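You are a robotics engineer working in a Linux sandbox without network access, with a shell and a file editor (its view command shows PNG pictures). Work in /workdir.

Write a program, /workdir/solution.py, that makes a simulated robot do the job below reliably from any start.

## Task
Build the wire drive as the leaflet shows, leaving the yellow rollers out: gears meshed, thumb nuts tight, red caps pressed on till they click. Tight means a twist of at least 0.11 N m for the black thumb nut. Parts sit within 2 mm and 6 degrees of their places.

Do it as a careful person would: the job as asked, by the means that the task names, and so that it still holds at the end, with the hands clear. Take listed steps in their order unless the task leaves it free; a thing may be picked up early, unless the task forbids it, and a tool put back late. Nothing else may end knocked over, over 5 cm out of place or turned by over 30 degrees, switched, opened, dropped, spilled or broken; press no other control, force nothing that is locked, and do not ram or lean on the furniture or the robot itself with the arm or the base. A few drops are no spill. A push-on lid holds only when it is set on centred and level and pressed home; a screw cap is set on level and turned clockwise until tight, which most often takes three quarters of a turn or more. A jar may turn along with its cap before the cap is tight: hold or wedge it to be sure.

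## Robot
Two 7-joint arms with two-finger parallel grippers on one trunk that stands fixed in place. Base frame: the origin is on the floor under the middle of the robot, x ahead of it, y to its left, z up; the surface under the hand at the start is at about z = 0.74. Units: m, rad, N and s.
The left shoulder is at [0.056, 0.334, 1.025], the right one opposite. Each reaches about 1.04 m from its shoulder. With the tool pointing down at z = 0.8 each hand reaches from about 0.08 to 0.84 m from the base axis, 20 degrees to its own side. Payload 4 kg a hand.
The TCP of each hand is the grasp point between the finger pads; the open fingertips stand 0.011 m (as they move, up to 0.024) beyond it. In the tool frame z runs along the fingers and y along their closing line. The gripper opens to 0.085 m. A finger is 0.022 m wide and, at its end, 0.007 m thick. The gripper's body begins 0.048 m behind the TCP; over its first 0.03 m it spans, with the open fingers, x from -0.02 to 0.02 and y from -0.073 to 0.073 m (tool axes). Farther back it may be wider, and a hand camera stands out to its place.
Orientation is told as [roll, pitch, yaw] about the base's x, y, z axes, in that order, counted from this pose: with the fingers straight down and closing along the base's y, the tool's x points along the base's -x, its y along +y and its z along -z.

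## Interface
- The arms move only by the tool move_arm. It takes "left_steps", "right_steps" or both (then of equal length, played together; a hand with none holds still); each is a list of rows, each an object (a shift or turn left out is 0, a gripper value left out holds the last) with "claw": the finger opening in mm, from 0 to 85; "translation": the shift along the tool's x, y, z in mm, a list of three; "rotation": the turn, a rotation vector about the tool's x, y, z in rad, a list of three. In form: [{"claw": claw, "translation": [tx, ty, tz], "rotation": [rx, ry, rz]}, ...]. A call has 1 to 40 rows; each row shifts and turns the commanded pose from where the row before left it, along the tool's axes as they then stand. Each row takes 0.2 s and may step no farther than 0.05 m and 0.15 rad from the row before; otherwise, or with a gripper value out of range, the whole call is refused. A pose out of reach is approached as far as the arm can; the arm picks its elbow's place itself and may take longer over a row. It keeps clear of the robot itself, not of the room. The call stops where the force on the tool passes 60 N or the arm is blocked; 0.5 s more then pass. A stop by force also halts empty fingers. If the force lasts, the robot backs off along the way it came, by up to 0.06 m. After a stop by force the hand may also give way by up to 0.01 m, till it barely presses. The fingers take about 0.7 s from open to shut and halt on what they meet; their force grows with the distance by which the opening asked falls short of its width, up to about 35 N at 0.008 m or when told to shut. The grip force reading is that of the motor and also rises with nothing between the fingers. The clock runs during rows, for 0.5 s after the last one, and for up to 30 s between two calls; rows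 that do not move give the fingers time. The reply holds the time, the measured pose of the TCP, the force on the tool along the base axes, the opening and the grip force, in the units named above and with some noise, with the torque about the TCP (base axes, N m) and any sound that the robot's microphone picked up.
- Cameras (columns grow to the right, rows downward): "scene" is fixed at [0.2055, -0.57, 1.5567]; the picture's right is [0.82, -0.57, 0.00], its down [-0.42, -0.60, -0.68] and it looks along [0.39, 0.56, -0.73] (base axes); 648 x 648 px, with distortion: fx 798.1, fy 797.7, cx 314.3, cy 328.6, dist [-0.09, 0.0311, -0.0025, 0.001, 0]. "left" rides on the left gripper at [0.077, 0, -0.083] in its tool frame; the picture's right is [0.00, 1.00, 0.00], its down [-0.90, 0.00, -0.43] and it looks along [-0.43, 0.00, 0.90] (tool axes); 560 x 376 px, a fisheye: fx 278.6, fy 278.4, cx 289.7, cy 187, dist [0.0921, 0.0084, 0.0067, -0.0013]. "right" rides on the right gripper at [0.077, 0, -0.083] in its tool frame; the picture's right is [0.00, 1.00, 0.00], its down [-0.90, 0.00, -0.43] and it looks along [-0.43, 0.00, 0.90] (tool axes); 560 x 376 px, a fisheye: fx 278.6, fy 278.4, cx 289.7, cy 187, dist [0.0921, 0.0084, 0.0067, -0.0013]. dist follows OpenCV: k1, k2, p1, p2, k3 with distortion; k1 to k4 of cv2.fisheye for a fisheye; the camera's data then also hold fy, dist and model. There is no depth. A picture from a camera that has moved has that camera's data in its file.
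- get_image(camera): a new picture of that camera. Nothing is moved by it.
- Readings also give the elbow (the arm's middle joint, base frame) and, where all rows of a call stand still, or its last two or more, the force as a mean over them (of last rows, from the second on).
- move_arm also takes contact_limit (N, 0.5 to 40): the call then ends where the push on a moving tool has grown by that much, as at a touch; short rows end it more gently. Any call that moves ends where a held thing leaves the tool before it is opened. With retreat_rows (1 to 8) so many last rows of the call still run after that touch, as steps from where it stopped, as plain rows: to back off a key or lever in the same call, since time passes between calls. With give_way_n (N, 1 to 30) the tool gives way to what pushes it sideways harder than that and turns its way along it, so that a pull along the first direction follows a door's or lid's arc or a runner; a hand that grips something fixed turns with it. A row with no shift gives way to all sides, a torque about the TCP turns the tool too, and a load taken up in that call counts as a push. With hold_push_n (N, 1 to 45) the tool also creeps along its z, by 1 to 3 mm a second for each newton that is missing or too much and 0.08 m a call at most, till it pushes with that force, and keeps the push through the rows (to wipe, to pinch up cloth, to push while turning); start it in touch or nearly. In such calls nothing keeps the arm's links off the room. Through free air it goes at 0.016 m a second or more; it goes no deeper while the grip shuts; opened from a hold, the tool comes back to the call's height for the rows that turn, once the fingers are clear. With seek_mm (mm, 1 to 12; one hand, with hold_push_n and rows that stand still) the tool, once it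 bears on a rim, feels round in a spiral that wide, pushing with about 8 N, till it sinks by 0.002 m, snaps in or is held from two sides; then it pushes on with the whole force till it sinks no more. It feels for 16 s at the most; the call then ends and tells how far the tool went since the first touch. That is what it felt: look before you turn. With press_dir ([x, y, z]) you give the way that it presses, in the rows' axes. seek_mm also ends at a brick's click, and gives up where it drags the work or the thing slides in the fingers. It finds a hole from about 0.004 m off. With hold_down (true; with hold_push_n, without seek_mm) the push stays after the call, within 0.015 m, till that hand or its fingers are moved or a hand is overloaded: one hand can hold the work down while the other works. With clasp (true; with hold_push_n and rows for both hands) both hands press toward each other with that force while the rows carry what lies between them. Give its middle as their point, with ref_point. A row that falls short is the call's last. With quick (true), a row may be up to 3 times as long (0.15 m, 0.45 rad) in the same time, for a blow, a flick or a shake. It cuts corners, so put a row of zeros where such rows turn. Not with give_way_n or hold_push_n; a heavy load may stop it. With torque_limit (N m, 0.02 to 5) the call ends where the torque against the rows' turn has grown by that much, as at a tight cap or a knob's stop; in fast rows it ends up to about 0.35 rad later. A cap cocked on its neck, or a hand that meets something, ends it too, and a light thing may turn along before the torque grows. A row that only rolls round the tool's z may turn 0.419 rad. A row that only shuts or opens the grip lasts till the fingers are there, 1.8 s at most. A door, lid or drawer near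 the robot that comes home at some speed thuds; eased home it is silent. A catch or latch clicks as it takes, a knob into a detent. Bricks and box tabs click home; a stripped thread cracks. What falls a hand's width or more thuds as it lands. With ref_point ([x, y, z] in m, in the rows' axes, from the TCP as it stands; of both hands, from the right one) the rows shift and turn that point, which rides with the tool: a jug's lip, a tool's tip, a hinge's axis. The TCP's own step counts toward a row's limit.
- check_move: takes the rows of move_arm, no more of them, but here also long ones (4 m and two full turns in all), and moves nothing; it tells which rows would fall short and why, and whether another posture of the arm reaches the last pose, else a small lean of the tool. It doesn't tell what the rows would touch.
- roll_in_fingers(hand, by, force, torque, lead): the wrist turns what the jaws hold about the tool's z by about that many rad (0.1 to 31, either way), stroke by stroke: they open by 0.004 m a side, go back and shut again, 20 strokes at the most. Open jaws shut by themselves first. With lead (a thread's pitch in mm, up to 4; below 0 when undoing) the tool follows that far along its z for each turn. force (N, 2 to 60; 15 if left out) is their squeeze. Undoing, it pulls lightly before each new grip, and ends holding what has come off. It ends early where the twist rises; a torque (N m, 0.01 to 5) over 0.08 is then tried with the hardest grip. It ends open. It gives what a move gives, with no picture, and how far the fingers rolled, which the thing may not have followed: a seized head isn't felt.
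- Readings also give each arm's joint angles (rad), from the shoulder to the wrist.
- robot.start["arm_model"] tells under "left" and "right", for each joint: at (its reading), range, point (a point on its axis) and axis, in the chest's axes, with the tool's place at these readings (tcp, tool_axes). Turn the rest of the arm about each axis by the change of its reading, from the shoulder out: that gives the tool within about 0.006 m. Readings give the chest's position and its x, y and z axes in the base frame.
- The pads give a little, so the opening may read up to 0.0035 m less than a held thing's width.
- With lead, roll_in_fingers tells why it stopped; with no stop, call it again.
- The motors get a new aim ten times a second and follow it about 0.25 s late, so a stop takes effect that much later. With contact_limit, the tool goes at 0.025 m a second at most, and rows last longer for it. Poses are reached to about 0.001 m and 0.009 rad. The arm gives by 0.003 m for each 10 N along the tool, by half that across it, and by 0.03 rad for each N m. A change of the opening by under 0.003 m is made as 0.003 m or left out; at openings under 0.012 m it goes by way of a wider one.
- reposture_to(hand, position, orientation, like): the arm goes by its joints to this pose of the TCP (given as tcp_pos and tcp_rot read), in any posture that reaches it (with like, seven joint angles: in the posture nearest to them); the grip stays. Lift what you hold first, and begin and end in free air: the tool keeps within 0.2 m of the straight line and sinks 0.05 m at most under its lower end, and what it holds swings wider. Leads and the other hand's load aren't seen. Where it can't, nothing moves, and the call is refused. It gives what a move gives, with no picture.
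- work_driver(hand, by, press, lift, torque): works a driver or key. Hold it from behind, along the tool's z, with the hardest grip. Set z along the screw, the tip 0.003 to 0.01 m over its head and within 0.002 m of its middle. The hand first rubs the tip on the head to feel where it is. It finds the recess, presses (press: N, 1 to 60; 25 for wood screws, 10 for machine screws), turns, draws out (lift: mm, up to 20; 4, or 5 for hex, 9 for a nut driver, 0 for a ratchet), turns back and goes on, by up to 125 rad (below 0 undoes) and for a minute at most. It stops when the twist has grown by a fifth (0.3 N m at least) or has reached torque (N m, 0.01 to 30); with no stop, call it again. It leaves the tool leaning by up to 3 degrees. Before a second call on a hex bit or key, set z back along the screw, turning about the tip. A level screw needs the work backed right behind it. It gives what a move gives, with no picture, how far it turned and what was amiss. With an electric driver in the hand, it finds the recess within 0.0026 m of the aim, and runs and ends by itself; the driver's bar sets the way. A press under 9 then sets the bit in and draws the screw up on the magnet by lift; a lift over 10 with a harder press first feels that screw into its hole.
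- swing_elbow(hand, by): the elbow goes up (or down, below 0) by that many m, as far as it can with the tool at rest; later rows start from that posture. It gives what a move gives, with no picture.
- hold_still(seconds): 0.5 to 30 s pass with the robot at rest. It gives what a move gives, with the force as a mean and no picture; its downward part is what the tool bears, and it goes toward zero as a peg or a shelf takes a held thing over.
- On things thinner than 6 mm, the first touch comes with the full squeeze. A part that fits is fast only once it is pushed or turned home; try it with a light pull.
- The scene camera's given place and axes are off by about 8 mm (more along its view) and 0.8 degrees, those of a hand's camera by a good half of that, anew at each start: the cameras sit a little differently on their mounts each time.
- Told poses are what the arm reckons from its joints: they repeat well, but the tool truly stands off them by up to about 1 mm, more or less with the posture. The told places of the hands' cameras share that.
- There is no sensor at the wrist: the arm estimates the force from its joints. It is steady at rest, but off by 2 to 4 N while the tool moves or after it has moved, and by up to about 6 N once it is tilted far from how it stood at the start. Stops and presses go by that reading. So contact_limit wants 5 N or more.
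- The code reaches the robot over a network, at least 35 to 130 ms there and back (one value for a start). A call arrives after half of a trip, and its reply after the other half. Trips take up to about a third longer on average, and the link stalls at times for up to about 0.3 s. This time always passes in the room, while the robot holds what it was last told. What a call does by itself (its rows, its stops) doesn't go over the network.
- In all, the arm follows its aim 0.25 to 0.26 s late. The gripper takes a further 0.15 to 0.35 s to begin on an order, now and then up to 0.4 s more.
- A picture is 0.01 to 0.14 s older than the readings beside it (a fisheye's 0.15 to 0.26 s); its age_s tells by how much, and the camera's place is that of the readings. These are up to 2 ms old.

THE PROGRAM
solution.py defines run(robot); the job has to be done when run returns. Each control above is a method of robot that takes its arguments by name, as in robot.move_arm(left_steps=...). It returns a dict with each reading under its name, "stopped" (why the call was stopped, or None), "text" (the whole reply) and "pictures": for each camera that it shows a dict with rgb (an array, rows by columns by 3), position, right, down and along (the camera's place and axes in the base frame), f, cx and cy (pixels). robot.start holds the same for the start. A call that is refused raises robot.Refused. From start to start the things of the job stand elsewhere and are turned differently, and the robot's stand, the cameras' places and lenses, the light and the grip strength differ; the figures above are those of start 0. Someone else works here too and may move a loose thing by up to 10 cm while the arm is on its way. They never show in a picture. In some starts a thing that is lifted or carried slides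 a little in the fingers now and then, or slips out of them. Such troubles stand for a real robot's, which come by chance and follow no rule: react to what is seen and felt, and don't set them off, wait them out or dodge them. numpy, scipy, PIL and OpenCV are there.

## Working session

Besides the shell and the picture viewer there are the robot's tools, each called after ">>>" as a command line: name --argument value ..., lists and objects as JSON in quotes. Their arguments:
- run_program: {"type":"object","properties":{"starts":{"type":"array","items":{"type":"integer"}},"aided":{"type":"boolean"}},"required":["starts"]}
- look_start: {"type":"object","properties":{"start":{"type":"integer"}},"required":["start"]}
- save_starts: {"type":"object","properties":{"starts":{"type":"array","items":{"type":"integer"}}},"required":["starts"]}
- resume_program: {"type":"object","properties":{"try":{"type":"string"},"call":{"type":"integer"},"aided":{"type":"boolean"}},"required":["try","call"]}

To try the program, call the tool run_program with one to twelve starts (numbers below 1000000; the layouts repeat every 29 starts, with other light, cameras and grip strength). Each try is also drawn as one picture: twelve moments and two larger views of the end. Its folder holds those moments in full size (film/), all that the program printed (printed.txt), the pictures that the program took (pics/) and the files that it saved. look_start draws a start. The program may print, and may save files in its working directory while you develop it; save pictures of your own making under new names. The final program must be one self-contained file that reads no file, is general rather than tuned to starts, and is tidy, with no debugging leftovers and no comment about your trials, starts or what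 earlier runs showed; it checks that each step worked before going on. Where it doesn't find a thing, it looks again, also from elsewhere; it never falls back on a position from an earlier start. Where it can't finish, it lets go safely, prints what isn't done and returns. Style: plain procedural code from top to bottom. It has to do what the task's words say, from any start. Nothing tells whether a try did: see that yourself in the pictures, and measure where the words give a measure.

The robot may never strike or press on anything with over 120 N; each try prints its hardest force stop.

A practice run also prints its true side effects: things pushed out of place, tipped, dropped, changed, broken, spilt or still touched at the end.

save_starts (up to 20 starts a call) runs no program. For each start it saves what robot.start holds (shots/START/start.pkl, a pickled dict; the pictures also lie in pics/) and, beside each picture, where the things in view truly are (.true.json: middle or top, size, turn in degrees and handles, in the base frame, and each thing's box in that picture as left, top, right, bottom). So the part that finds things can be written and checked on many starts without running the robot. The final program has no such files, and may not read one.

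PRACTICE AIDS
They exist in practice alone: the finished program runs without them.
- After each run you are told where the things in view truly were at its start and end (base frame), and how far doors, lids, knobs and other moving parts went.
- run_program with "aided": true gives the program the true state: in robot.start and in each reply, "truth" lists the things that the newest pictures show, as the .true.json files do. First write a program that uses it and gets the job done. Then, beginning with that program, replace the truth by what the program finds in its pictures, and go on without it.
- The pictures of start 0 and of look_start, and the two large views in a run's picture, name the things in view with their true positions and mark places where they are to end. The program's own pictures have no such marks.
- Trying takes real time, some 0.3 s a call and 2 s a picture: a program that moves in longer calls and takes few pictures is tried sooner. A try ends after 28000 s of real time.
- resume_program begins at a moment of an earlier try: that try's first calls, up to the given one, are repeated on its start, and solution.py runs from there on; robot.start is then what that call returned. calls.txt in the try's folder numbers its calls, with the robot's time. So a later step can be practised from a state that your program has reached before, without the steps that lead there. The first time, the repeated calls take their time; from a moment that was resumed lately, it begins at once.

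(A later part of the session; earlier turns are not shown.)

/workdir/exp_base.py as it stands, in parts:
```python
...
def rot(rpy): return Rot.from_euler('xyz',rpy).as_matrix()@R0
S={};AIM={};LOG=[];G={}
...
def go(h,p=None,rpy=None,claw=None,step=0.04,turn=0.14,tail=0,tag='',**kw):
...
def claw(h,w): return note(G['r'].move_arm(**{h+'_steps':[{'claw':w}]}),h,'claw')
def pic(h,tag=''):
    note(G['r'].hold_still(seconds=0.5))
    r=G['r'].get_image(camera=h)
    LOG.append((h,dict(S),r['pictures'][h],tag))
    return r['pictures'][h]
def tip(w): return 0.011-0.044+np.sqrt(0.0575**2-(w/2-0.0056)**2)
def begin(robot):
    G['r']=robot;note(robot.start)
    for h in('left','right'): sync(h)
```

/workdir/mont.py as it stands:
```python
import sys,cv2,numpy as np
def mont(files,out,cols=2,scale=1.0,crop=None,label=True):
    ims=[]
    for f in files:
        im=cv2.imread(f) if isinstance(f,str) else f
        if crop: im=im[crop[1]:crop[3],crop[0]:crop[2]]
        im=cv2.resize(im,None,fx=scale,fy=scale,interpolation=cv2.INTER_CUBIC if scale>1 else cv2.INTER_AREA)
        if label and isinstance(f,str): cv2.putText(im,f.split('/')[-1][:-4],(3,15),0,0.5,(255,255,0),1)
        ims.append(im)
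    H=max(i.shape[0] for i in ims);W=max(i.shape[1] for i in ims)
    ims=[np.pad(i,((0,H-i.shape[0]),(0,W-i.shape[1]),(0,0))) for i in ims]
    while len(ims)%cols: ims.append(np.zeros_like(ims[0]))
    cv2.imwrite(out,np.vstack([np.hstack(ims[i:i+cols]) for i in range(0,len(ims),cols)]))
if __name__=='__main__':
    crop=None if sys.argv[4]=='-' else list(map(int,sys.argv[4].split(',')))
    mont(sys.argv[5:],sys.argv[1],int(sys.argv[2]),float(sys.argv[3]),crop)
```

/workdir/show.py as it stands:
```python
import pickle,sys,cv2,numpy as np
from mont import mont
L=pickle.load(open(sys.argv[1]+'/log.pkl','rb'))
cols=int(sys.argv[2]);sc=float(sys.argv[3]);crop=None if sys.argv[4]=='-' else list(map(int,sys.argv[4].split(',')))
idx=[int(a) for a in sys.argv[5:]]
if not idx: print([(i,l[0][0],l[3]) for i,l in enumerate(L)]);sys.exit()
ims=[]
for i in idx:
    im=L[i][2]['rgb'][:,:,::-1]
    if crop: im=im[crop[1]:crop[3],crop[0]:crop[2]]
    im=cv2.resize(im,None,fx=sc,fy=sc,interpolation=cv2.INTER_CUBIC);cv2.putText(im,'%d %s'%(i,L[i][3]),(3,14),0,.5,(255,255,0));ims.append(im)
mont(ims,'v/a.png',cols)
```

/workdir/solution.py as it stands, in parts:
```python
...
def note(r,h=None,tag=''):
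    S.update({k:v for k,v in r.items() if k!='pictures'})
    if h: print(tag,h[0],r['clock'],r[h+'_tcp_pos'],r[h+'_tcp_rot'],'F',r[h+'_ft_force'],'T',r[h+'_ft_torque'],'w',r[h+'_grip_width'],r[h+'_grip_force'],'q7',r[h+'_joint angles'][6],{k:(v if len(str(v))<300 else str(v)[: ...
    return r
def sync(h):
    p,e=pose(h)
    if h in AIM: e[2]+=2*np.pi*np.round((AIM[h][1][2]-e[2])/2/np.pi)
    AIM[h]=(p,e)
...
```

View /workdir/v/a.png

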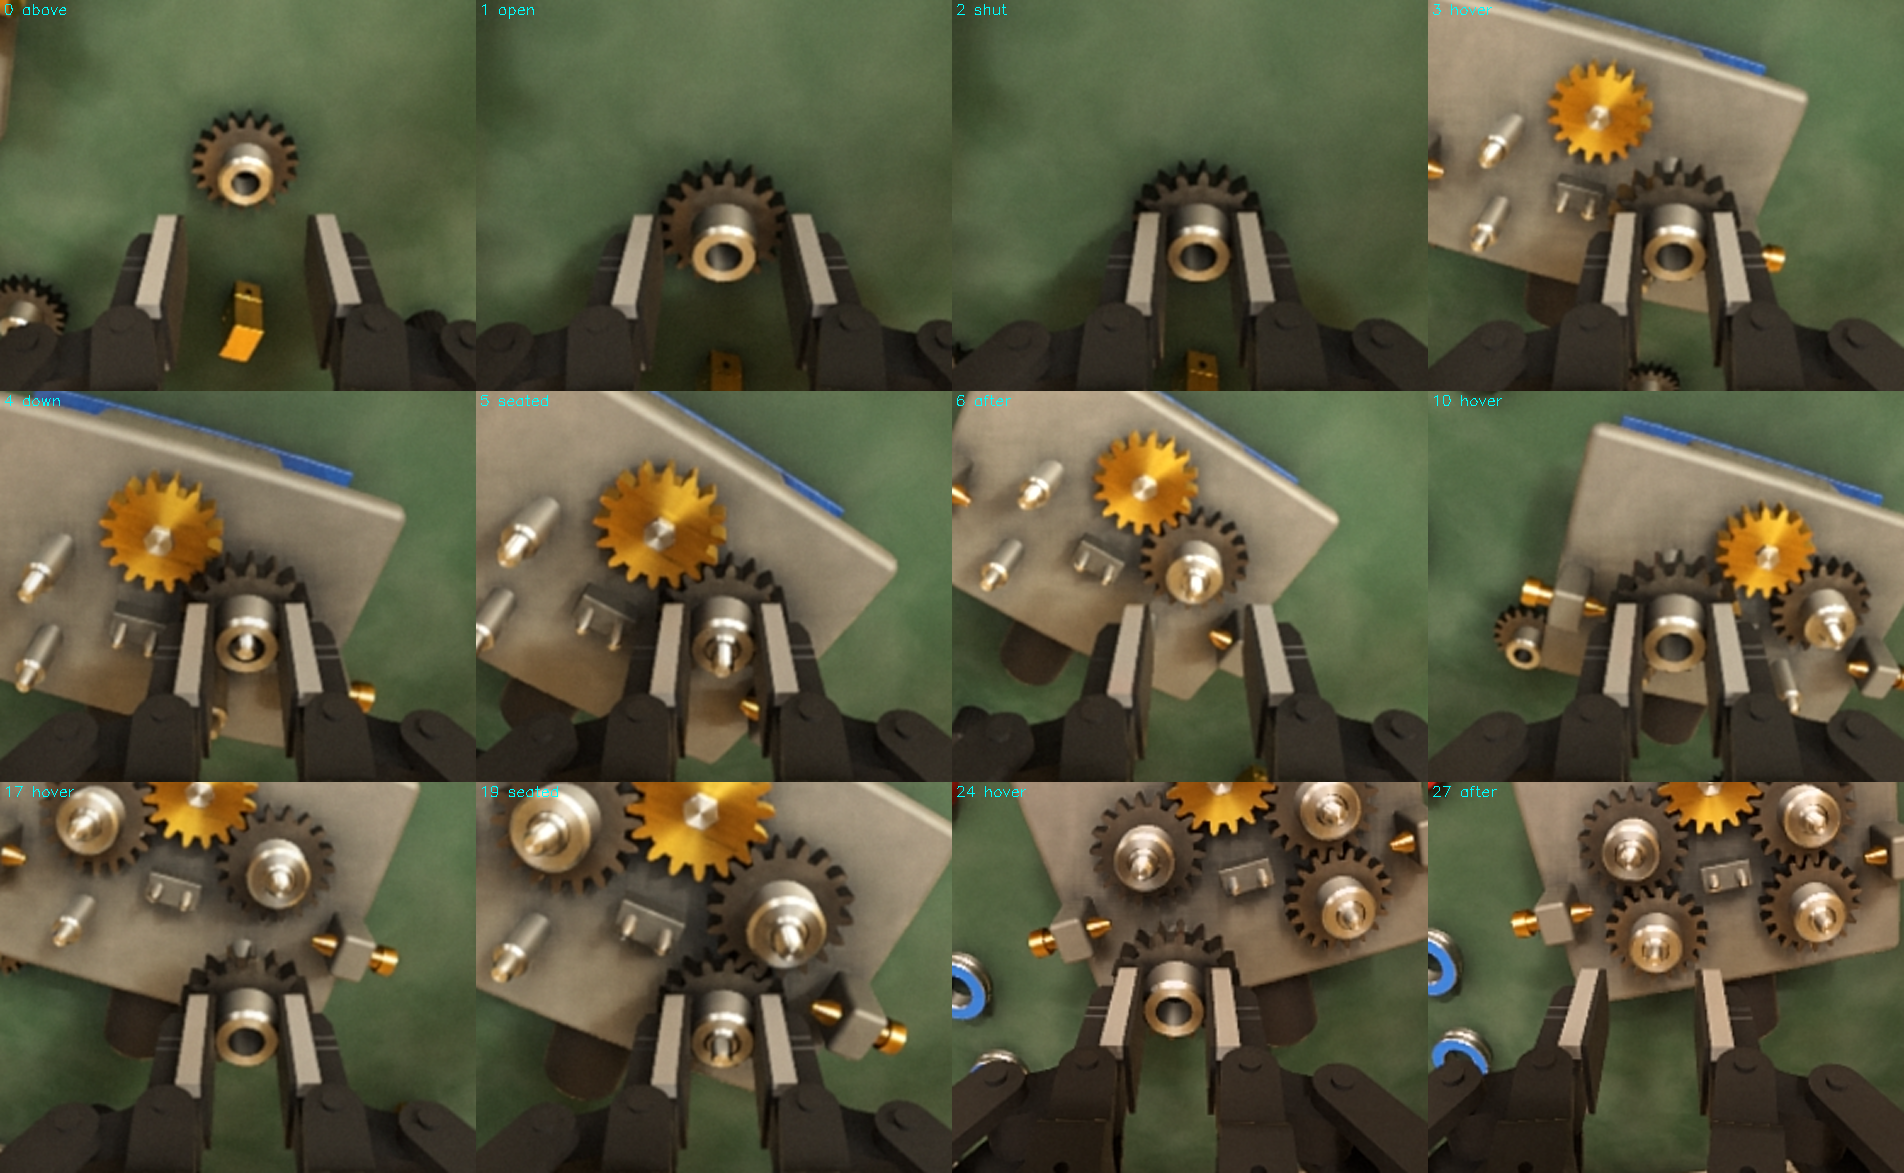

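```bash
cd /workdir; tail -3 runs/006_start0/calls.txt; cat exp_base.py > solution.py; cat >> solution.py <<'E'
PL=np.array([.5249,-.0095,.786])
def pick(h,xy,z,w,yaw,lean=0):
    R=rot([0,lean,yaw]);p=np.array([*xy,z])-R@[0,0,tip(w)]
    go(h,[*AIM[h][0][:2],0.9]);go(h,[p[0],p[1],0.9],[0,lean,yaw],claw=w*1000+16)
    go(h,p+[0,0,.04],step=.02);pic(h,'above')
    go(h,p,step=.008);pic(h,'open');claw(h,0);pic(h,'shut');go(h,[p[0],p[1],.88],step=.02)
def hover(h,xy,z,w,yaw):
    p=PL+[*xy,z+tip(w)];go(h,[p[0],p[1],.88],[0,0,yaw]);go(h,p,step=.005);pic(h,'hover')
def down(h,z,w,lim=8):
    p=AIM[h][0].copy();p[2]=PL[2]+z+tip(w)
    r=go(h,p,step=.002,contact_limit=lim,tag='down');print('   tip height',(S[h+'_tcp_pos'][2]-tip(w)-PL[2])*1e3);return r
def put(h,xy,to,yaw,yaw2,w,grip,z0,zh,release=True):
    pick(h,xy,.74+grip,w,yaw);hover(h,to,grip+zh,w,yaw2)
    down(h,z0+grip-.004,w);pic(h,'down')
    if S[h+'_tcp_pos'][2]-tip(w)-PL[2]>z0+grip+.002 and release:
        go(h,hold_push_n=10,seek_mm=3,tail=2,tag='seek');print('   tip height',(S[h+'_tcp_pos'][2]-tip(w)-PL[2])*1e3,'want',z0+grip)
    if release: claw(h,w*1000+5);go(h,AIM[h][0]+[0,0,.04],step=.01);pic(h,'after')
def run(robot):
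    begin(robot)
    try:
        put('right',(.556,-.17),(-.018,.03),-.5,-.3,.036,.004,.008,.033)
        put('right',(.622,-.179),(-.018,-.03),-.5,0,.036,.004,.008,.033)
        put('right',(.368,-.142),(.018,.03),-.5,0,.036,.004,.008,.033)
        put('right',(.714,-.274),(.018,-.03),-.5,0,.036,.004,.008,.033)
        go('right',[.35,-.35,1.0],[0,0,-.5])
        put('left',(.648,.157),(0,0),np.radians(-2),np.pi/2,.012,.016,.008,.024)
    finally: pickle.dump(LOG,open('log.pkl','wb'))
E
```

```text
122 148.6 s move_arm
123 149.7 s hold_still
124 149.8 s get_image
```

>>> resume_program --try "006_start0" --call 123 --aided true

```text
start 0: the program ran to its end; ended at 317 s after 118 calls; force stops 0; side effects: none; picture: runs/007_start0/film.png
truly, at the start (base frame, m): drive gear middle [0.686, 0.061, 0.75], turned -128.0 degrees; grooved blue roller middle [0.556, -0.17, 0.746], turned -15.0 degrees; drive gear middle [0.593, -0.091, 0.75], turned -74.0 degrees; grooved blue roller middle [0.622, -0.179, 0.746], turned 104.0 degrees; drive gear middle [0.578, 0.137, 0.75], turned 112.0 degrees; plain black roller middle [0.714, -0.274, 0.746], turned 148.0 degrees; drive gear middle [0.431, 0.276, 0.75], turned -129.0 degrees; plain black roller middle [0.368, -0.142, 0.746], turned 18.0 degrees; brass wire guide middle [0.648, 0.157, 0.754], turned -2.0 degrees; black thumb nut middle [0.643, 0.252, 0.753], turned 19.0 degrees; red axle cap middle [0.458, -0.132, 0.746], turned 65.0 degrees; black thumb nut middle [0.704, -0.02, 0.753], turned -7.0 degrees; red axle cap middle [0.422, -0.081, 0.746], turned -156.0 degrees; grooved yellow roller middle [0.475, -0.27, 0.746], turned -90.0 degrees; grooved yellow roller middle [0.543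, -0.27, 0.746], turned -90.0 degrees
truly, at the end (base frame, m): drive gear middle [0.543, 0.02, 0.796], turned -121.0 degrees; grooved blue roller middle [0.542, -0.192, 0.746], turned -21.0 degrees; drive gear middle [0.543, -0.04, 0.796], turned -57.0 degrees; grooved blue roller middle [0.507, -0.04, 0.8], turned 133.0 degrees; drive gear middle [0.507, 0.02, 0.796], turned 129.0 degrees; plain black roller middle [0.543, -0.039, 0.8], turned 176.0 degrees; drive gear middle [0.507, -0.04, 0.796], turned -130.0 degrees; plain black roller middle [0.543, 0.02, 0.8], turned 46.0 degrees; brass wire guide middle [0.525, -0.01, 0.808], turned 90.0 degrees; black thumb nut middle [0.643, 0.252, 0.753], turned 19.0 degrees; red axle cap middle [0.458, -0.132, 0.746], turned 65.0 degrees; black thumb nut middle [0.704, -0.02, 0.753], turned -7.0 degrees; red axle cap middle [0.422, -0.081, 0.746], turned -156.0 degrees; grooved yellow roller middle [0.543, -0.27, 0.746], turned -90.0 degrees; grooved yellow roller middle [0.475, -0.27, 0.746], turned -90.0 degrees; burnt insulator middle [0.48, -0.47, 0.746], turned -90.0 degrees
stopped in row 11 (right hand)': "the force on the tool changed by as much as was asked; the commanded pose now lies on the row's line, as far along as the tool got"}
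   tip height 23.752960897301058
seek r 282.4 [0.5438, -0.0379, 0.8211] [-0.018, 0.005, 0.009] F [1.8, -1.1, 2.1] T [-0.1, 0.32, -0.19] w 0.0356 34.9 q7 2.238 {'the right tool went since the first touch': [0.0006, 0.0016, -0.0005], 'stopped in row 3 (right hand)': 'it sank and bears again, or is held from two sides; the commanded pose is now the measured one'}
   tip height 11.952960897301136 want 0.012
claw r 284.0 [0.5446, -0.0372, 0.8209] [-0.018, 0.005, 0.009] F [1.3, -0.3, 0.8] T [-0.14, 0.21, -0.17] w 0.0408 0.1 q7 2.238 
 r 285.6 [0.5447, -0.0375, 0.8611] [-0.016, 0.005, 0.009] F [2.8, -0.6, -1.1] T [-0.11, 0.4, -0.3] w 0.0408 0.1 q7 2.262 
 r 289.5 [0.3502, -0.3504, 0.9991] [0.005, -0.002, -0.501] F [-1.5, -0.8, -0.9] T [-0.16, -0.15, -0.09] w 0.0408 0.0 q7 2.697 
 l 290.7 [0.3498, 0.3503, 0.899] [0.002, 0.002, 0.497] F [-0.3, -0.1, -0.4] T [-0.18, -0.07, -0.02] w 0.0264 0.1 q7 2.316 
 l 293.1 [0.6482, 0.1565, 0.8993] [0.0, 0.009, -0.039] F [-0.3, -0.8, -1.3] T [0.02, -0.01, -0.21] w 0.0264 0.0 q7 2.536 
 l 294.5 [0.6476, 0.1561, 0.8202] [0.0, 0.005, -0.038] F [0.8, -0.9, -2.1] T [-0.08, 0.03, 0.1] w 0.0264 0.1 q7 2.487 
 l 297.4 [0.6476, 0.1562, 0.78] [0.0, 0.005, -0.038] F [-0.8, -1.2, -0.6] T [0.13, -0.24, -0.07] w 0.0264 0.0 q7 2.468 
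claw l 299.8 [0.6479, 0.1564, 0.7805] [0.0, 0.005, -0.038] F [-0.4, -1.4, -0.9] T [0.16, -0.19, -0.1] w 0.012 34.7 q7 2.468 
 l 302.6 [0.6474, 0.1562, 0.88] [0.0, 0.005, -0.038] F [0.2, 0.5, -1.6] T [-0.17, -0.05, 0.02] w 0.012 34.9 q7 2.525 
 l 305.7 [0.5243, -0.0105, 0.8794] [0.002, -0.002, 1.571] F [-0.3, -0.2, -2.4] T [-0.11, -0.1, -0.04] w 0.012 34.6 q7 0.702 
 l 307.5 [0.5246, -0.01, 0.8496] [0.002, -0.004, 1.569] F [-1.3, -2.0, -0.6] T [0.08, -0.24, -0.05] w 0.012 34.5 q7 0.691 
down l 311.5 [0.5249, -0.0092, 0.8343] [0.002, -0.004, 1.569] F [0.2, 0.7, -0.6] T [0.01, -0.05, 0.08] w 0.012 34.8 q7 0.686 {'stopped in row 10 (left hand)': "the force on the tool changed by as much as was asked; the commanded pose now lies on the row's line, as far along as the tool got"}
   tip height 23.801391321180642
claw l 313.9 [0.5241, -0.0102, 0.8343] [0.0, -0.005, 1.569] F [-0.7, -1.0, -1.0] T [0.13, -0.03, -0.06] w 0.0168 0.1 q7 0.682 
 l 315.5 [0.5249, -0.0107, 0.8746] [0.0, -0.005, 1.569] F [-0.1, -1.2, -0.8] T [0.12, 0.05, -0.03] w 0.0168 0.0 q7 0.702
```

```bash
cd /workdir; head -32 runs/007_start0/printed.txt | cut -c1-330 | sed 's/the commanded pose now.*//'; grep "tip height" runs/007_start0/printed.txt;  python3 show.py runs/007_start0 3 1 - ; python3 show.py runs/007_start0 4 1.7 150,100,430,330 0 2 3 4 5 8 14 15 24 26 27 29
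```

```text
 r 150.5 [0.5413, -0.0399, 0.9004] [-0.002, -0.002, -0.211] F [0.9, 0.2, -2.1] T [-0.11, 0.28, -0.22] w 0.0256 0.0 q7 2.119 
 r 151.8 [0.557, -0.1698, 0.9004] [0.002, 0.002, -0.496] F [0.5, -0.5, -1.2] T [-0.09, 0.25, -0.13] w 0.0516 0.2 q7 2.077 
 r 153.6 [0.5564, -0.17, 0.8071] [-0.002, 0.0, -0.496] F [0.9, -2.7, 0.0] T [0.29, 0.17, -0.14] w 0.0516 0.1 q7 2.019 
 r 156.6 [0.5567, -0.1702, 0.7668] [-0.002, 0.002, -0.496] F [0.9, -0.7, 1.5] T [-0.01, 0.19, -0.11] w 0.0516 0.0 q7 1.995 
claw r 159.1 [0.5566, -0.1702, 0.7667] [-0.002, 0.0, -0.496] F [1.1, -0.5, 1.6] T [-0.1, 0.19, -0.12] w 0.0348 35.1 q7 1.993 
 r 161.7 [0.5571, -0.1705, 0.8533] [0.0, -0.002, -0.496] F [-0.1, -0.8, -1.7] T [-0.15, 0.04, -0.21] w 0.0 28.6 q7 2.054 {'stopped in row 5 (right hand)': 'the held thing left the tool; the commanded pose is now the measured one'}
 r 164.0 [0.5069, 0.0197, 0.8796] [0.002, 0.005, -0.299] F [-0.2, -0.2, 0.2] T [-0.12, 0.03, -0.13] w 0.0 27.9 q7 1.915 
 r 166.7 [0.5066, 0.0208, 0.8463] [0.0, 0.004, -0.299] F [-1.2, -1.3, -1.3] T [0.02, -0.18, -0.13] w 0.0 27.7 q7 1.897 
down r 170.1 [0.5066, 0.0206, 0.8382] [0.0, 0.005, -0.3] F [-1.5, -0.3, 0.5] T [-0.22, -0.1, -0.19] w 0.0 28.3 q7 1.892 {'stopped in row 8 (right hand)': "the force on the tool changed by as much as was asked; 
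   tip height 29.052960897301027
seek r 188.5 [0.5074, 0.0221, 0.8381] [0.002, 0.005, -0.299] F [-3.6, -2.4, 7.5] T [-0.14, 0.13, -0.21] w 0.0 28.1 q7 1.892 {'the right tool went since the first touch': [0.0008, 0.0014, 0.0]}
   tip height 28.95296089730104 want 0.012
claw r 190.3 [0.5072, 0.0224, 0.8384] [0.0, 0.005, -0.299] F [-0.4, -1.0, -1.3] T [-0.03, 0.06, -0.12] w 0.0416 0.0 q7 1.892 
 r 192.0 [0.5084, 0.0218, 0.8738] [0.0, 0.005, -0.299] F [0.7, 0.6, -4.1] T [-0.25, 0.23, -0.11] w 0.0416 0.1 q7 1.909 
 r 194.0 [0.5083, 0.0212, 0.9001] [0.002, 0.005, -0.299] F [-0.9, -0.8, 0.2] T [-0.09, 0.05, -0.13] w 0.0416 0.1 q7 1.922 
 r 195.8 [0.6224, -0.1789, 0.8995] [0.004, -0.004, -0.499] F [-0.6, 1.4, 0.7] T [-0.42, -0.1, -0.09] w 0.0524 0.0 q7 2.143 
 r 197.3 [0.6229, -0.1786, 0.8075] [0.002, -0.008, -0.501] F [-0.9, -0.1, 1.9] T [-0.22, -0.04, 0.03] w 0.0524 0.0 q7 2.094 
 r 200.3 [0.6224, -0.1798, 0.7672] [0.002, -0.007, -0.501] F [0.0, 1.0, 2.2] T [-0.35, 0.18, -0.17] w 0.0524 0.1 q7 2.077 
claw r 203.4 [0.6226, -0.1795, 0.7674] [0.002, -0.008, -0.501] F [0.2, 0.5, 1.4] T [-0.2, 0.24, -0.08] w 0.0348 34.8 q7 2.077 
 r 206.3 [0.6223, -0.1795, 0.8803] [0.002, -0.008, -0.501] F [1.2, -0.2, -2.1] T [-0.07, 0.39, -0.07] w 0.0348 34.7 q7 2.124 
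 r 207.9 [0.507, -0.0403, 0.8795] [0.002, -0.002, -0.002] F [2.1, -0.4, -0.1] T [-0.06, 0.38, -0.03] w 0.0348 35.1 q7 2.227 
 r 209.9 [0.5071, -0.0395, 0.8456] [0.0, -0.002, -0.002] F [-0.4, 0.5, -0.9] T [-0.18, -0.11, -0.01] w 0.0348 35.1 q7 2.204 
down r 214.9 [0.5079, -0.0398, 0.8216] [0.002, -0.002, -0.002] F [0.7, 0.6, 1.3] T [-0.2, 0.18, -0.09] w 0.0348 35.1 q7 2.187 {'stopped in row 15 (right hand)': "the force on the tool changed by as much as was asked; 
   tip height 12.452960897301079
claw r 217.3 [0.5078, -0.0393, 0.8212] [0.002, -0.002, 0.0] F [0.4, 1.1, -0.1] T [-0.01, 0.19, -0.12] w 0.0408 0.0 q7 2.189 
 r 218.9 [0.5078, -0.0397, 0.8613] [0.002, -0.002, -0.002] F [0.6, 0.1, -3.3] T [-0.15, 0.17, -0.26] w 0.0408 0.1 q7 2.213 
 r 221.6 [0.5075, -0.0395, 0.8988] [0.002, -0.002, -0.002] F [1.4, -0.2, 0.4] T [-0.2, 0.2, -0.16] w 0.0408 0.0 q7 2.236 
 r 223.3 [0.367, -0.1422, 0.8983] [-0.001, -0.007, -0.497] F [1.0, 1.8, -0.2] T [-0.44, 0.32, -0.16] w 0.052 0.1 q7 1.808 
 r 225.6 [0.3682, -0.1419, 0.8066] [-0.002, -0.009, -0.496] F [-0.1, -0.8, -1.1] T [-0.14, 0.09, -0.16] w 0.052 0.1 q7 1.648 
 r 228.6 [0.3678, -0.1428, 0.7659] [-0.002, -0.007, -0.496] F [-0.3, 1.0, 0.6] T [-0.31, -0.05, -0.1] w 0.052 0.0 q7 1.578 
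claw r 231.7 [0.3681, -0.1426, 0.7665] [0.0, -0.004, -0.496] F [-0.7, 0.2, 0.5] T [-0.16, -0.03, -0.16] w 0.0348 34.5 q7 1.585 
 r 234.8 [0.368, -0.142, 0.8798] [0.0, -0.004, -0.496] F [-0.7, 0.1, -1.6] T [-0.24, -0.02, -0.14] w 0.0348 34.8 q7 1.787 
   tip height 29.052960897301027
   tip height 28.95296089730104 want 0.012
   tip height 12.452960897301079
   tip height 11.35296089730109
   tip height 23.752960897301058
   tip height 11.952960897301136 want 0.012
   tip height 23.801391321180642
[(0, 'r', 'above'), (1, 'r', 'open'), (2, 'r', 'shut'), (3, 'r', 'hover'), (4, 'r', 'down'), (5, 'r', 'after'), (6, 'r', 'above'), (7, 'r', 'open'), (8, 'r', 'shut'), (9, 'r', 'hover'), (10, 'r', 'down'), (11, 'r', 'after'), (12, 'r', 'above'), (13, 'r', 'open'), (14, 'r', 'shut'), (15, 'r', 'hover'), (16, 'r', 'down'), (17, 'r', 'after'), (18, 'r', 'above'), (19, 'r', 'open'), (20, 'r', 'shut'), (21, 'r', 'hover'), (22, 'r', 'down'), (23, 'r', 'after'), (24, 'l', 'above'), (25, 'l', 'open'), (26, 'l', 'shut'), (27, 'l', 'hover'), (28, 'l', 'down'), (29, 'l', 'after')]
```

View /workdir/v/a.png

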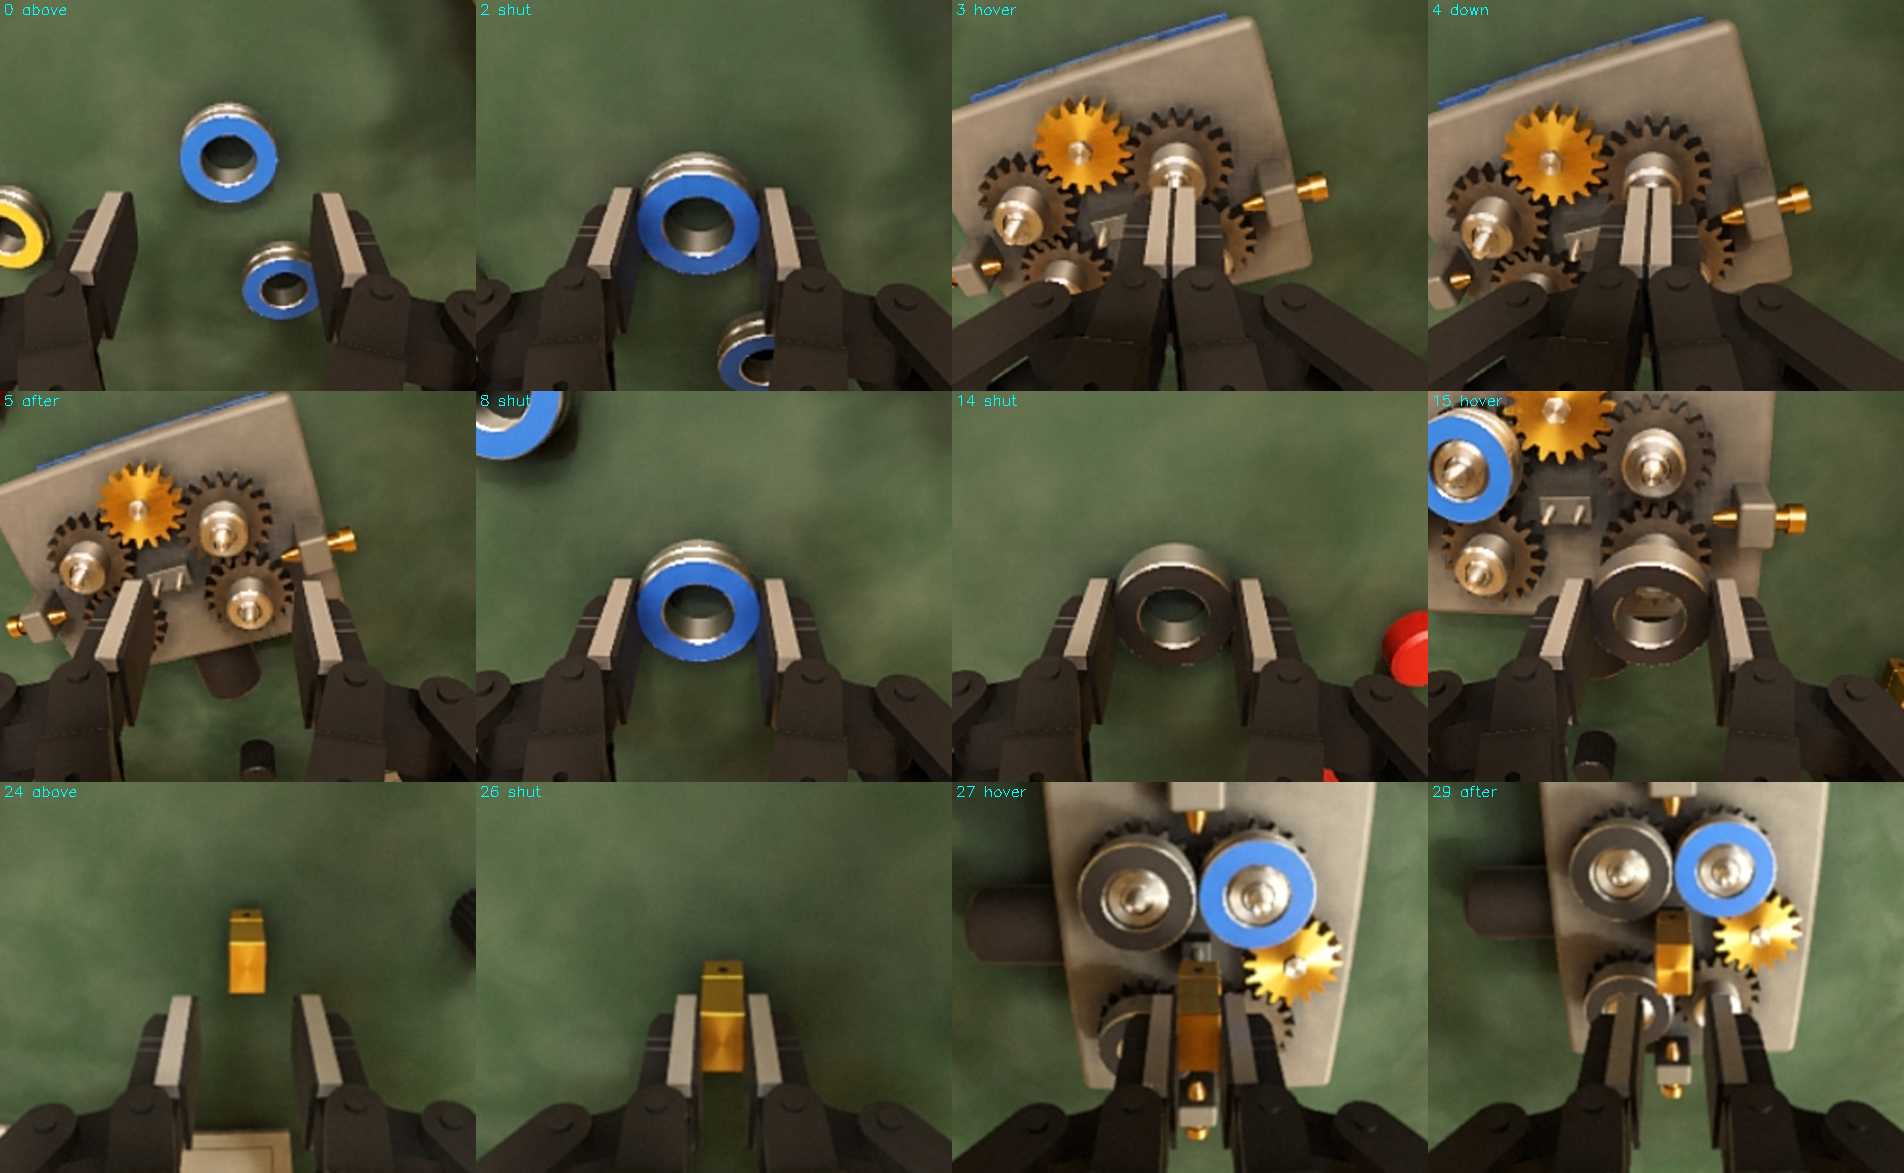

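```bash
cd /workdir; tail -2 runs/007_start0/calls.txt; python3 - <<'E'
s=open('/workdir/solution.py').read()
s=s[:s.index('def run(')]+'''
def height(h,w,grip): print('   foot height',(S[h+'_tcp_pos'][2]-tip(w)-PL[2]-grip)*1e3)
def run(robot):
    begin(robot)
    try:
        go('left',[.35,.35,1.0],[0,0,.5])
        put('right',(.542,-.192),(-.018,.03),-.5,0,.036,.004,.008,.033)
        go('right',[.35,-.35,1.0],[0,0,-.5])
        h='left'
        put(h,(.643,.252),(-.018,.03),.3,1.57,.024,.017,.020,.033,False);height(h,.024,.017)
        for k in range(4):
            r=note(robot.roll_in_fingers(hand=h,by=12.5,force=25,torque=0.15,lead=1.0),h,'roll');sync(h);height(h,.024,.017);pic(h,'rolled')
            print(r['text'])
        go(h,AIM[h][0]+[0,0,.04],step=.01);pic(h,'after')
    finally: pickle.dump(LOG,open('log.pkl','wb'))
'''
open('/workdir/solution.py','w').write(s)
E
```

```text
240 316.6 s hold_still
241 316.7 s get_image
```

>>> resume_program --try "007_start0" --call 240 --aided true

```text
start 0: the program ran to its end; ended at 582 s after 60 calls; force stops 1, the hardest at 60 N; side effects: none; picture: runs/008_start0/film.png
truly, at the start (base frame, m): drive gear middle [0.686, 0.061, 0.75], turned -128.0 degrees; grooved blue roller middle [0.556, -0.17, 0.746], turned -15.0 degrees; drive gear middle [0.593, -0.091, 0.75], turned -74.0 degrees; grooved blue roller middle [0.622, -0.179, 0.746], turned 104.0 degrees; drive gear middle [0.578, 0.137, 0.75], turned 112.0 degrees; plain black roller middle [0.714, -0.274, 0.746], turned 148.0 degrees; drive gear middle [0.431, 0.276, 0.75], turned -129.0 degrees; plain black roller middle [0.368, -0.142, 0.746], turned 18.0 degrees; brass wire guide middle [0.648, 0.157,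 0.754], turned -2.0 degrees; black thumb nut middle [0.643, 0.252, 0.753], turned 19.0 degrees; red axle cap middle [0.458, -0.132, 0.746], turned 65.0 degrees; black thumb nut middle [0.704, -0.02, 0.753], turned -7.0 degrees; red axle cap middle [0.422, -0.081, 0.746], turned -156.0 degrees; grooved yellow roller middle [0.475, -0.27, 0.746], turned -90.0 degrees; grooved yellow roller middle [0.543, -0.27, 0.746], turned -90.0 degrees
truly, at the end (base frame, m): drive gear middle [0.543, 0.02, 0.796], turned -121.0 degrees; grooved blue roller middle [0.506, 0.02, 0.8], turned -3.0 degrees; drive gear middle [0.543, -0.04, 0.796], turned -56.0 degrees; grooved blue roller middle [0.503, -0.043, 0.808], turned 134.0 degrees; drive gear middle [0.507, 0.02, 0.796], turned 130.0 degrees; plain black roller middle [0.714, -0.274, 0.746], turned 148.0 degrees; drive gear middle [0.507, -0.04, 0.796], turned -130.0 degrees; plain black roller middle [0.542, 0.017, 0.808], turned 38.0 degrees; brass wire guide middle [0.525, -0.01, 0.808], turned 90.0 degrees; black thumb nut middle [0.507, 0.02, 0.82], turned 96.0 degrees; red axle cap middle [0.458, -0.132, 0.746], turned 65.0 degrees; black thumb nut middle [0.704, -0.02, 0.753], turned -7.0 degrees; red axle cap middle [0.422, -0.081, 0.746], turned -156.0 degrees; grooved yellow roller middle [0.475, -0.27, 0.746], turned -90.0 degrees; burnt insulator middle [0.48, -0.47, 0.746], turned -90.0 degrees; grooved yellow roller middle [0.543, -0.27, 0.746], turned -90.0 degrees
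stops so far: 1, the hardest at 60 N
fingers rolled: 12.497
strokes: 6
roll l 564.8 [0.5058, 0.0208, 0.8506] [-0.016, -0.002, 1.754] F [-0.9, -1.8, -0.6] T [0.35, -0.11, -0.11] w 0.0356 0.0 q7 0.588 {'stops so far': '1, the hardest at 60 N', 'fingers rolled': 12.497, 'strokes': 6}
   foot height 23.45728392874559
clock: 564.8
left_tcp_pos: [0.5058, 0.0208, 0.8506]
left_tcp_rot: [-0.016, -0.002, 1.754]
left_ft_force: [-0.9, -1.8, -0.6]
left_mean force: [-0.35, -2.19, -0.85]
left_ft_torque: [0.35, -0.11, -0.11]
left_grip_width: 0.0356
left_grip_force: 0.0
left_joint angles: [0.449, 0.754, -0.284, 1.436, 0.251, 0.977, 0.588]
left_elbow: [0.3211, 0.2108, 1.333]
right_tcp_pos: [0.35, -0.3493, 0.9999]
right_tcp_rot: [0.0, -0.003, -0.499]
right_ft_force: [2.2, -0.2, 0.3]
right_mean force: [2.14, -0.27, 0.37]
right_ft_torque: [-0.21, 0.43, -0.12]
right_grip_width: 0.0412
right_grip_force: 0.0
right_joint angles: [-0.616, 0.035, -0.559, 1.99, 0.023, 1.119, 2.69]
right_elbow: [0.066, -0.3421, 1.445]
chest position: [0.0, -0.0001, 1.0247]
chest axes: [[1.0, 0.0, 0.0], [0.0, 1.0, 0.0], [0.0, 0.0, 1.0]]
stops so far: 1, the hardest at 60 N
fingers rolled: 12.497
strokes: 6
roll l 577.7 [0.5062, 0.021, 0.8508] [-0.017, -0.005, 1.58] F [-0.1, 0.5, 0.0] T [-0.12, -0.13, -0.07] w 0.0356 0.0 q7 0.733 {'stops so far': '1, the hardest at 60 N', 'fingers rolled': 0.035, 'strokes': 2}
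   foot height 23.657283928745567
clock: 577.7
left_tcp_pos: [0.5062, 0.021, 0.8508]
left_tcp_rot: [-0.017, -0.005, 1.58]
left_ft_force: [-0.1, 0.5, 0.0]
left_mean force: [0.04, 0.56, -0.01]
left_ft_torque: [-0.12, -0.13, -0.07]
left_grip_width: 0.0356
left_grip_force: 0.0
left_joint angles: [0.424, 0.761, -0.33, 1.435, 0.29, 0.983, 0.733]
left_elbow: [0.3251, 0.2161, 1.3311]
right_tcp_pos: [0.35, -0.3493, 0.9999]
right_tcp_rot: [0.0, -0.003, -0.499]
right_ft_force: [2.2, -0.2, 0.3]
right_mean force: [2.17, -0.27, 0.3]
right_ft_torque: [-0.2, 0.4, -0.12]
right_grip_width: 0.0412
right_grip_force: 0.1
right_joint angles: [-0.616, 0.035, -0.559, 1.99, 0.023, 1.119, 2.69]
right_elbow: [0.0649, -0.3419, 1.445]
chest position: [0.0, -0.0001, 1.0247]
chest axes: [[1.0, 0.0, 0.0], [0.0, 1.0, 0.0], [0.0, 0.0, 1.0]]
stops so far: 1, the hardest at 60 N
fingers rolled: 0.035
strokes: 2
stopped: the twist at the wrist rose to the torque asked for
 l 580.6 [0.5057, 0.021, 0.8908] [-0.017, -0.005, 1.58] F [-1.6, 0.0, -1.3] T [-0.11, -0.3, -0.13] w 0.0356 0.0 q7 0.749 {'stops so far': '1, the hardest at 60 N'}
```

```bash
cd /workdir; grep -vE "^(left_|right_|chest|clock|strokes|fingers rolled|stops so)" runs/008_start0/printed.txt | cut -c1-330 | sed 's/the commanded pose now.*//' | tail -32; python3 show.py runs/008_start0 3 1 - ; python3 show.py runs/008_start0 4 1.7 150,100,430,330 3 5 6 8 9 10 11 15
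```

```text
claw r 324.1 [0.5425, -0.192, 0.7665] [0.002, 0.002, -0.498] F [0.3, -1.2, -0.4] T [-0.02, 0.02, -0.02] w 0.0 21.1 q7 1.984 {'stops so far': '1, the hardest at 60 N'}
 r 327.1 [0.5422, -0.1925, 0.8801] [0.002, 0.002, -0.498] F [-0.6, 0.2, -1.2] T [-0.19, -0.02, -0.25] w 0.0 20.8 q7 2.058 {'stops so far': '1, the hardest at 60 N'}
 r 329.0 [0.5066, 0.0208, 0.8785] [-0.005, 0.0, 0.0] F [0.8, -0.1, -0.7] T [-0.08, 0.25, -0.23] w 0.0 21.0 q7 2.15 {'stops so far': '1, the hardest at 60 N'}
 r 331.0 [0.5074, 0.0201, 0.845] [-0.002, -0.002, -0.002] F [1.6, 0.1, 0.8] T [-0.2, 0.38, 0.01] w 0.0 20.9 q7 2.131 {'stops so far': '1, the hardest at 60 N'}
down r 334.3 [0.5077, 0.0201, 0.8381] [-0.002, -0.002, -0.002] F [0.6, 0.7, 1.5] T [-0.29, 0.31, -0.18] w 0.0 20.9 q7 2.126 {'stops so far': '1, the hardest at 60 N', 'stopped in row 8 (right hand)': "the force on the tool changed by as much as was asked; 
   tip height 28.95296089730104
seek r 352.6 [0.5069, 0.0188, 0.8382] [0.005, -0.012, -0.001] F [2.4, 2.1, 8.3] T [-0.17, 0.19, -0.17] w 0.0 21.2 q7 2.121 {'the right tool went since the first touch': [-0.0008, -0.0016, 0.0], 'stops so far': '1, the hardest at 60 N'}
   tip height 29.052960897301027 want 0.012
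claw r 354.5 [0.5066, 0.0192, 0.8384] [0.004, -0.012, -0.001] F [0.6, 0.4, -0.9] T [-0.1, 0.29, -0.19] w 0.0412 0.1 q7 2.119 {'stops so far': '1, the hardest at 60 N'}
 r 356.1 [0.5046, 0.0164, 0.8734] [0.001, 0.0, -0.001] F [0.6, 1.2, -1.8] T [-0.41, 0.02, -0.06] w 0.0412 0.1 q7 2.145 {'stops so far': '1, the hardest at 60 N'}
 r 360.2 [0.3497, -0.3497, 1.0] [0.002, -0.003, -0.501] F [2.5, 0.7, 0.8] T [-0.16, 0.44, -0.07] w 0.0412 0.1 q7 2.693 {'stops so far': '1, the hardest at 60 N'}
 l 361.4 [0.3503, 0.3491, 0.9005] [0.002, 0.0, 0.499] F [-0.4, -0.8, 0.4] T [0.05, 0.01, -0.02] w 0.0168 0.1 q7 2.258 {'stops so far': '1, the hardest at 60 N'}
 l 363.7 [0.6436, 0.2516, 0.8995] [0.002, -0.004, 0.304] F [0.5, -0.2, -1.3] T [-0.23, 0.19, -0.07] w 0.04 0.1 q7 2.313 {'stops so far': '1, the hardest at 60 N'}
 l 365.2 [0.6434, 0.2517, 0.8207] [0.002, -0.002, 0.302] F [-0.7, -0.9, -1.7] T [0.04, -0.18, 0.05] w 0.04 0.0 q7 2.267 {'stops so far': '1, the hardest at 60 N'}
 l 368.2 [0.6438, 0.252, 0.7815] [0.002, -0.002, 0.302] F [-0.5, -2.5, -1.3] T [0.23, -0.07, 0.15] w 0.04 0.0 q7 2.246 {'stops so far': '1, the hardest at 60 N'}
claw l 370.5 [0.6438, 0.252, 0.7814] [0.002, -0.002, 0.302] F [-0.5, -2.4, -1.2] T [0.19, -0.08, 0.17] w 0.024 34.9 q7 2.246 {'stops so far': '1, the hardest at 60 N'}
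 l 373.3 [0.6442, 0.2519, 0.8806] [0.002, -0.002, 0.302] F [-0.3, -1.6, -1.5] T [0.32, -0.17, -0.12] w 0.024 34.5 q7 2.299 {'stops so far': '1, the hardest at 60 N'}
 l 375.9 [0.5083, 0.0201, 0.8799] [-0.003, -0.004, 1.571] F [-0.5, -0.7, -1.2] T [0.04, -0.17, -0.05] w 0.024 34.3 q7 0.686 {'stops so far': '1, the hardest at 60 N'}
 l 377.3 [0.5075, 0.0212, 0.8594] [0.0, 0.002, 1.569] F [-0.7, -0.9, -0.3] T [0.17, -0.21, -0.12] w 0.024 34.7 q7 0.682 {'stops so far': '1, the hardest at 60 N'}
down l 380.2 [0.5066, 0.0211, 0.8556] [0.002, 0.0, 1.569] F [-3.7, 1.3, 1.4] T [0.0, -0.15, 0.0] w 0.024 35.5 q7 0.679 {'stops so far': '1, the hardest at 60 N', 'stopped in row 6 (left hand)': "the force on the tool changed by as much as was asked; 
   tip height 45.457283928745596
   foot height 28.457283928745593
roll l 440.1 [0.5062, 0.0199, 0.8536] [-0.007, -0.004, 1.628] F [-0.9, -0.6, -1.4] T [-0.09, -0.13, -0.04] w 0.0352 0.1 q7 0.681 {'stops so far': '1, the hardest at 60 N', 'fingers rolled': 12.497, 'strokes': 6}
   foot height 26.457283928745593
roll l 501.4 [0.5063, 0.0202, 0.8514] [-0.017, -0.002, 1.689] F [-2.1, 0.6, -1.4] T [-0.21, -0.26, -0.02] w 0.0356 0.1 q7 0.637 {'stops so far': '1, the hardest at 60 N', 'fingers rolled': 12.497, 'strokes': 6}
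   foot height 24.25728392874561
roll l 564.8 [0.5058, 0.0208, 0.8506] [-0.016, -0.002, 1.754] F [-0.9, -1.8, -0.6] T [0.35, -0.11, -0.11] w 0.0356 0.0 q7 0.588 {'stops so far': '1, the hardest at 60 N', 'fingers rolled': 12.497, 'strokes': 6}
   foot height 23.45728392874559
roll l 577.7 [0.5062, 0.021, 0.8508] [-0.017, -0.005, 1.58] F [-0.1, 0.5, 0.0] T [-0.12, -0.13, -0.07] w 0.0356 0.0 q7 0.733 {'stops so far': '1, the hardest at 60 N', 'fingers rolled': 0.035, 'strokes': 2}
   foot height 23.657283928745567
stopped: the twist at the wrist rose to the torque asked for
 l 580.6 [0.5057, 0.021, 0.8908] [-0.017, -0.005, 1.58] F [-1.6, 0.0, -1.3] T [-0.11, -0.3, -0.13] w 0.0356 0.0 q7 0.749 {'stops so far': '1, the hardest at 60 N'}
[(0, 'r', 'above'), (1, 'r', 'open'), (2, 'r', 'shut'), (3, 'r', 'hover'), (4, 'r', 'down'), (5, 'r', 'after'), (6, 'l', 'above'), (7, 'l', 'open'), (8, 'l', 'shut'), (9, 'l', 'hover'), (10, 'l', 'down'), (11, 'l', 'rolled'), (12, 'l', 'rolled'), (13, 'l', 'rolled'), (14, 'l', 'rolled'), (15, 'l', 'after')]
```

View /workdir/v/a.png

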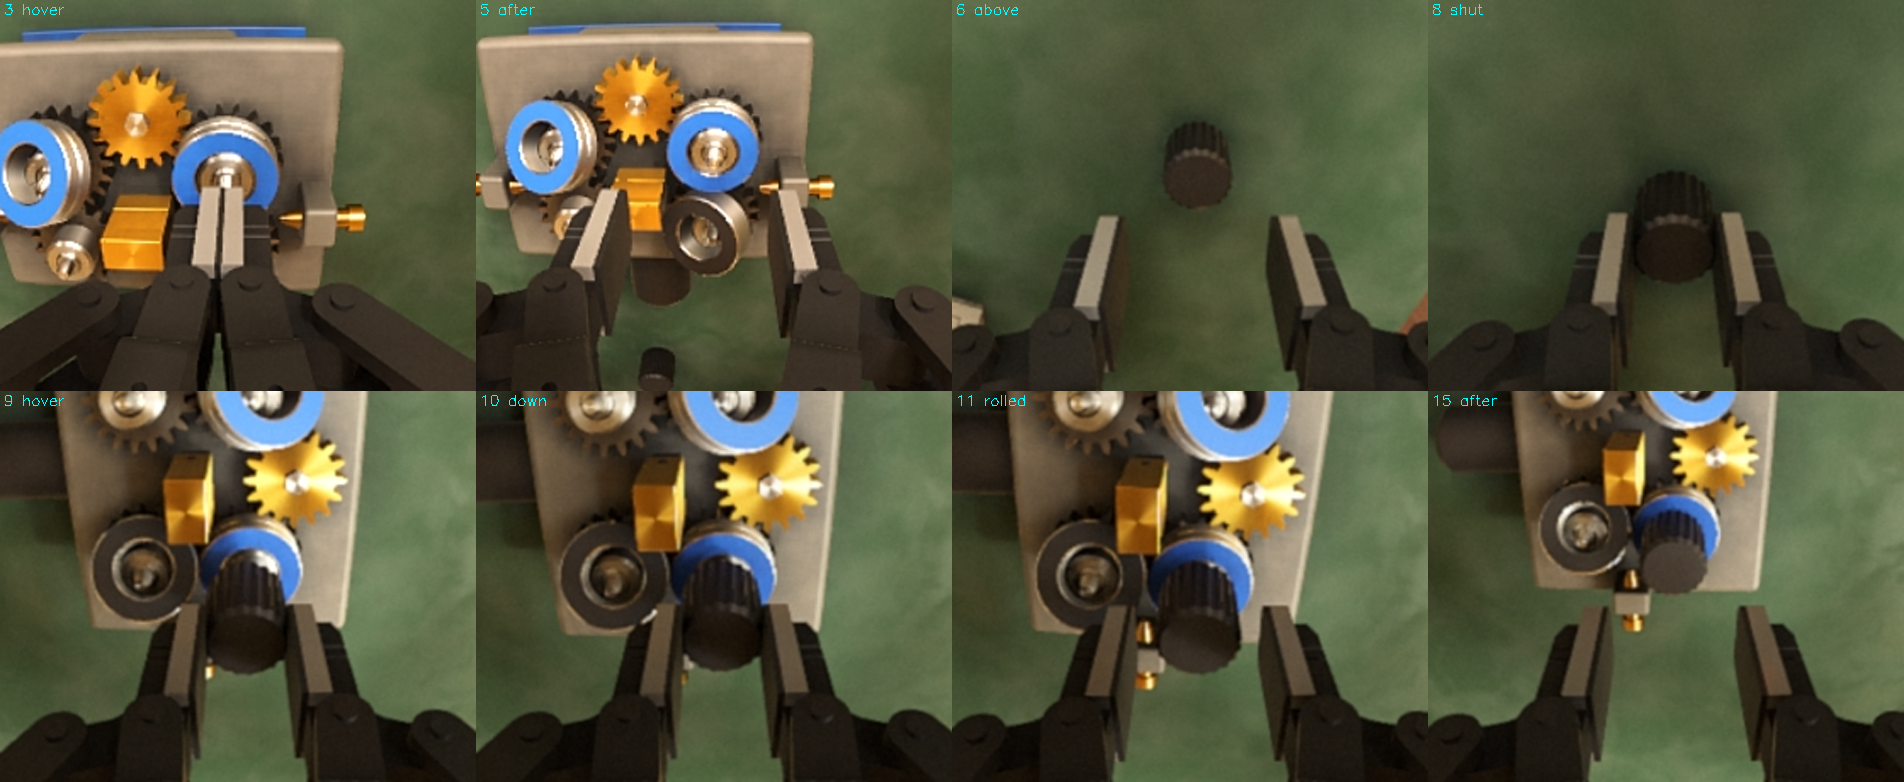

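```bash
cd /workdir; python3 - <<'E'
s=open('/workdir/solution.py').read()
s=s[:s.index('def run(')]+'''
def run(robot):
    begin(robot)
    try:
        h='right'
        for xy,to in [((.458,-.132),(.018,.03)),((.422,-.081),(.018,-.03))]:
            put(h,xy,to,-.5,0,.023,.003,.020,.033,False);height(h,.023,.003)
            if to[1]>0:
                for k in range(16):
                    r=go(h,AIM[h][0]-[0,0,.001],tail=2);height(h,.023,.003)
                    if r[h+'_ft_force'][2]>35: break
                pic(h,'pressed')
            claw(h,30);go(h,AIM[h][0]+[0,0,.03],step=.01);pic(h,'after')
            if to[1]<0:
                claw(h,0);down(h,.025,0.0);
                for k in range(24):
                    r=go(h,AIM[h][0]-[0,0,.001],tail=2);height(h,0,.012)
                    if r[h+'_ft_force'][2]>45: break
                claw(h,0);go(h,AIM[h][0]+[0,0,.03],step=.01);claw(h,40);pic(h,'after')
        go('right',[.45,-.1,.9]);go('right',[.35,-.35,1.0],[0,0,-.5])
        h='left'
        put(h,(.643,.252),(-.018,.03),.3,1.57,.024,.017,.020,.033,False);height(h,.024,.017)
        for k in range(4):
            r=note(robot.roll_in_fingers(hand=h,by=25,force=25,torque=0.15,lead=1.25),h,'roll');sync(h);height(h,.024,.017);pic(h,'rolled')
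            print(r['text'][-200:])
            if r['stopped']: break
        for t in (.2,.3,.4,.6,.9):
            r=note(robot.roll_in_fingers(hand=h,by=2,force=40,torque=t,lead=1.25),h,'roll %.1f'%t);sync(h);height(h,.024,.017);pic(h,'rolled')
            print(r['stopped'])
        go(h,AIM[h][0]+[0,0,.04],step=.01);pic(h,'after')
    finally: pickle.dump(LOG,open('log.pkl','wb'))
'''
open('/workdir/solution.py','w').write(s)
E
```

```text
(no output)
```

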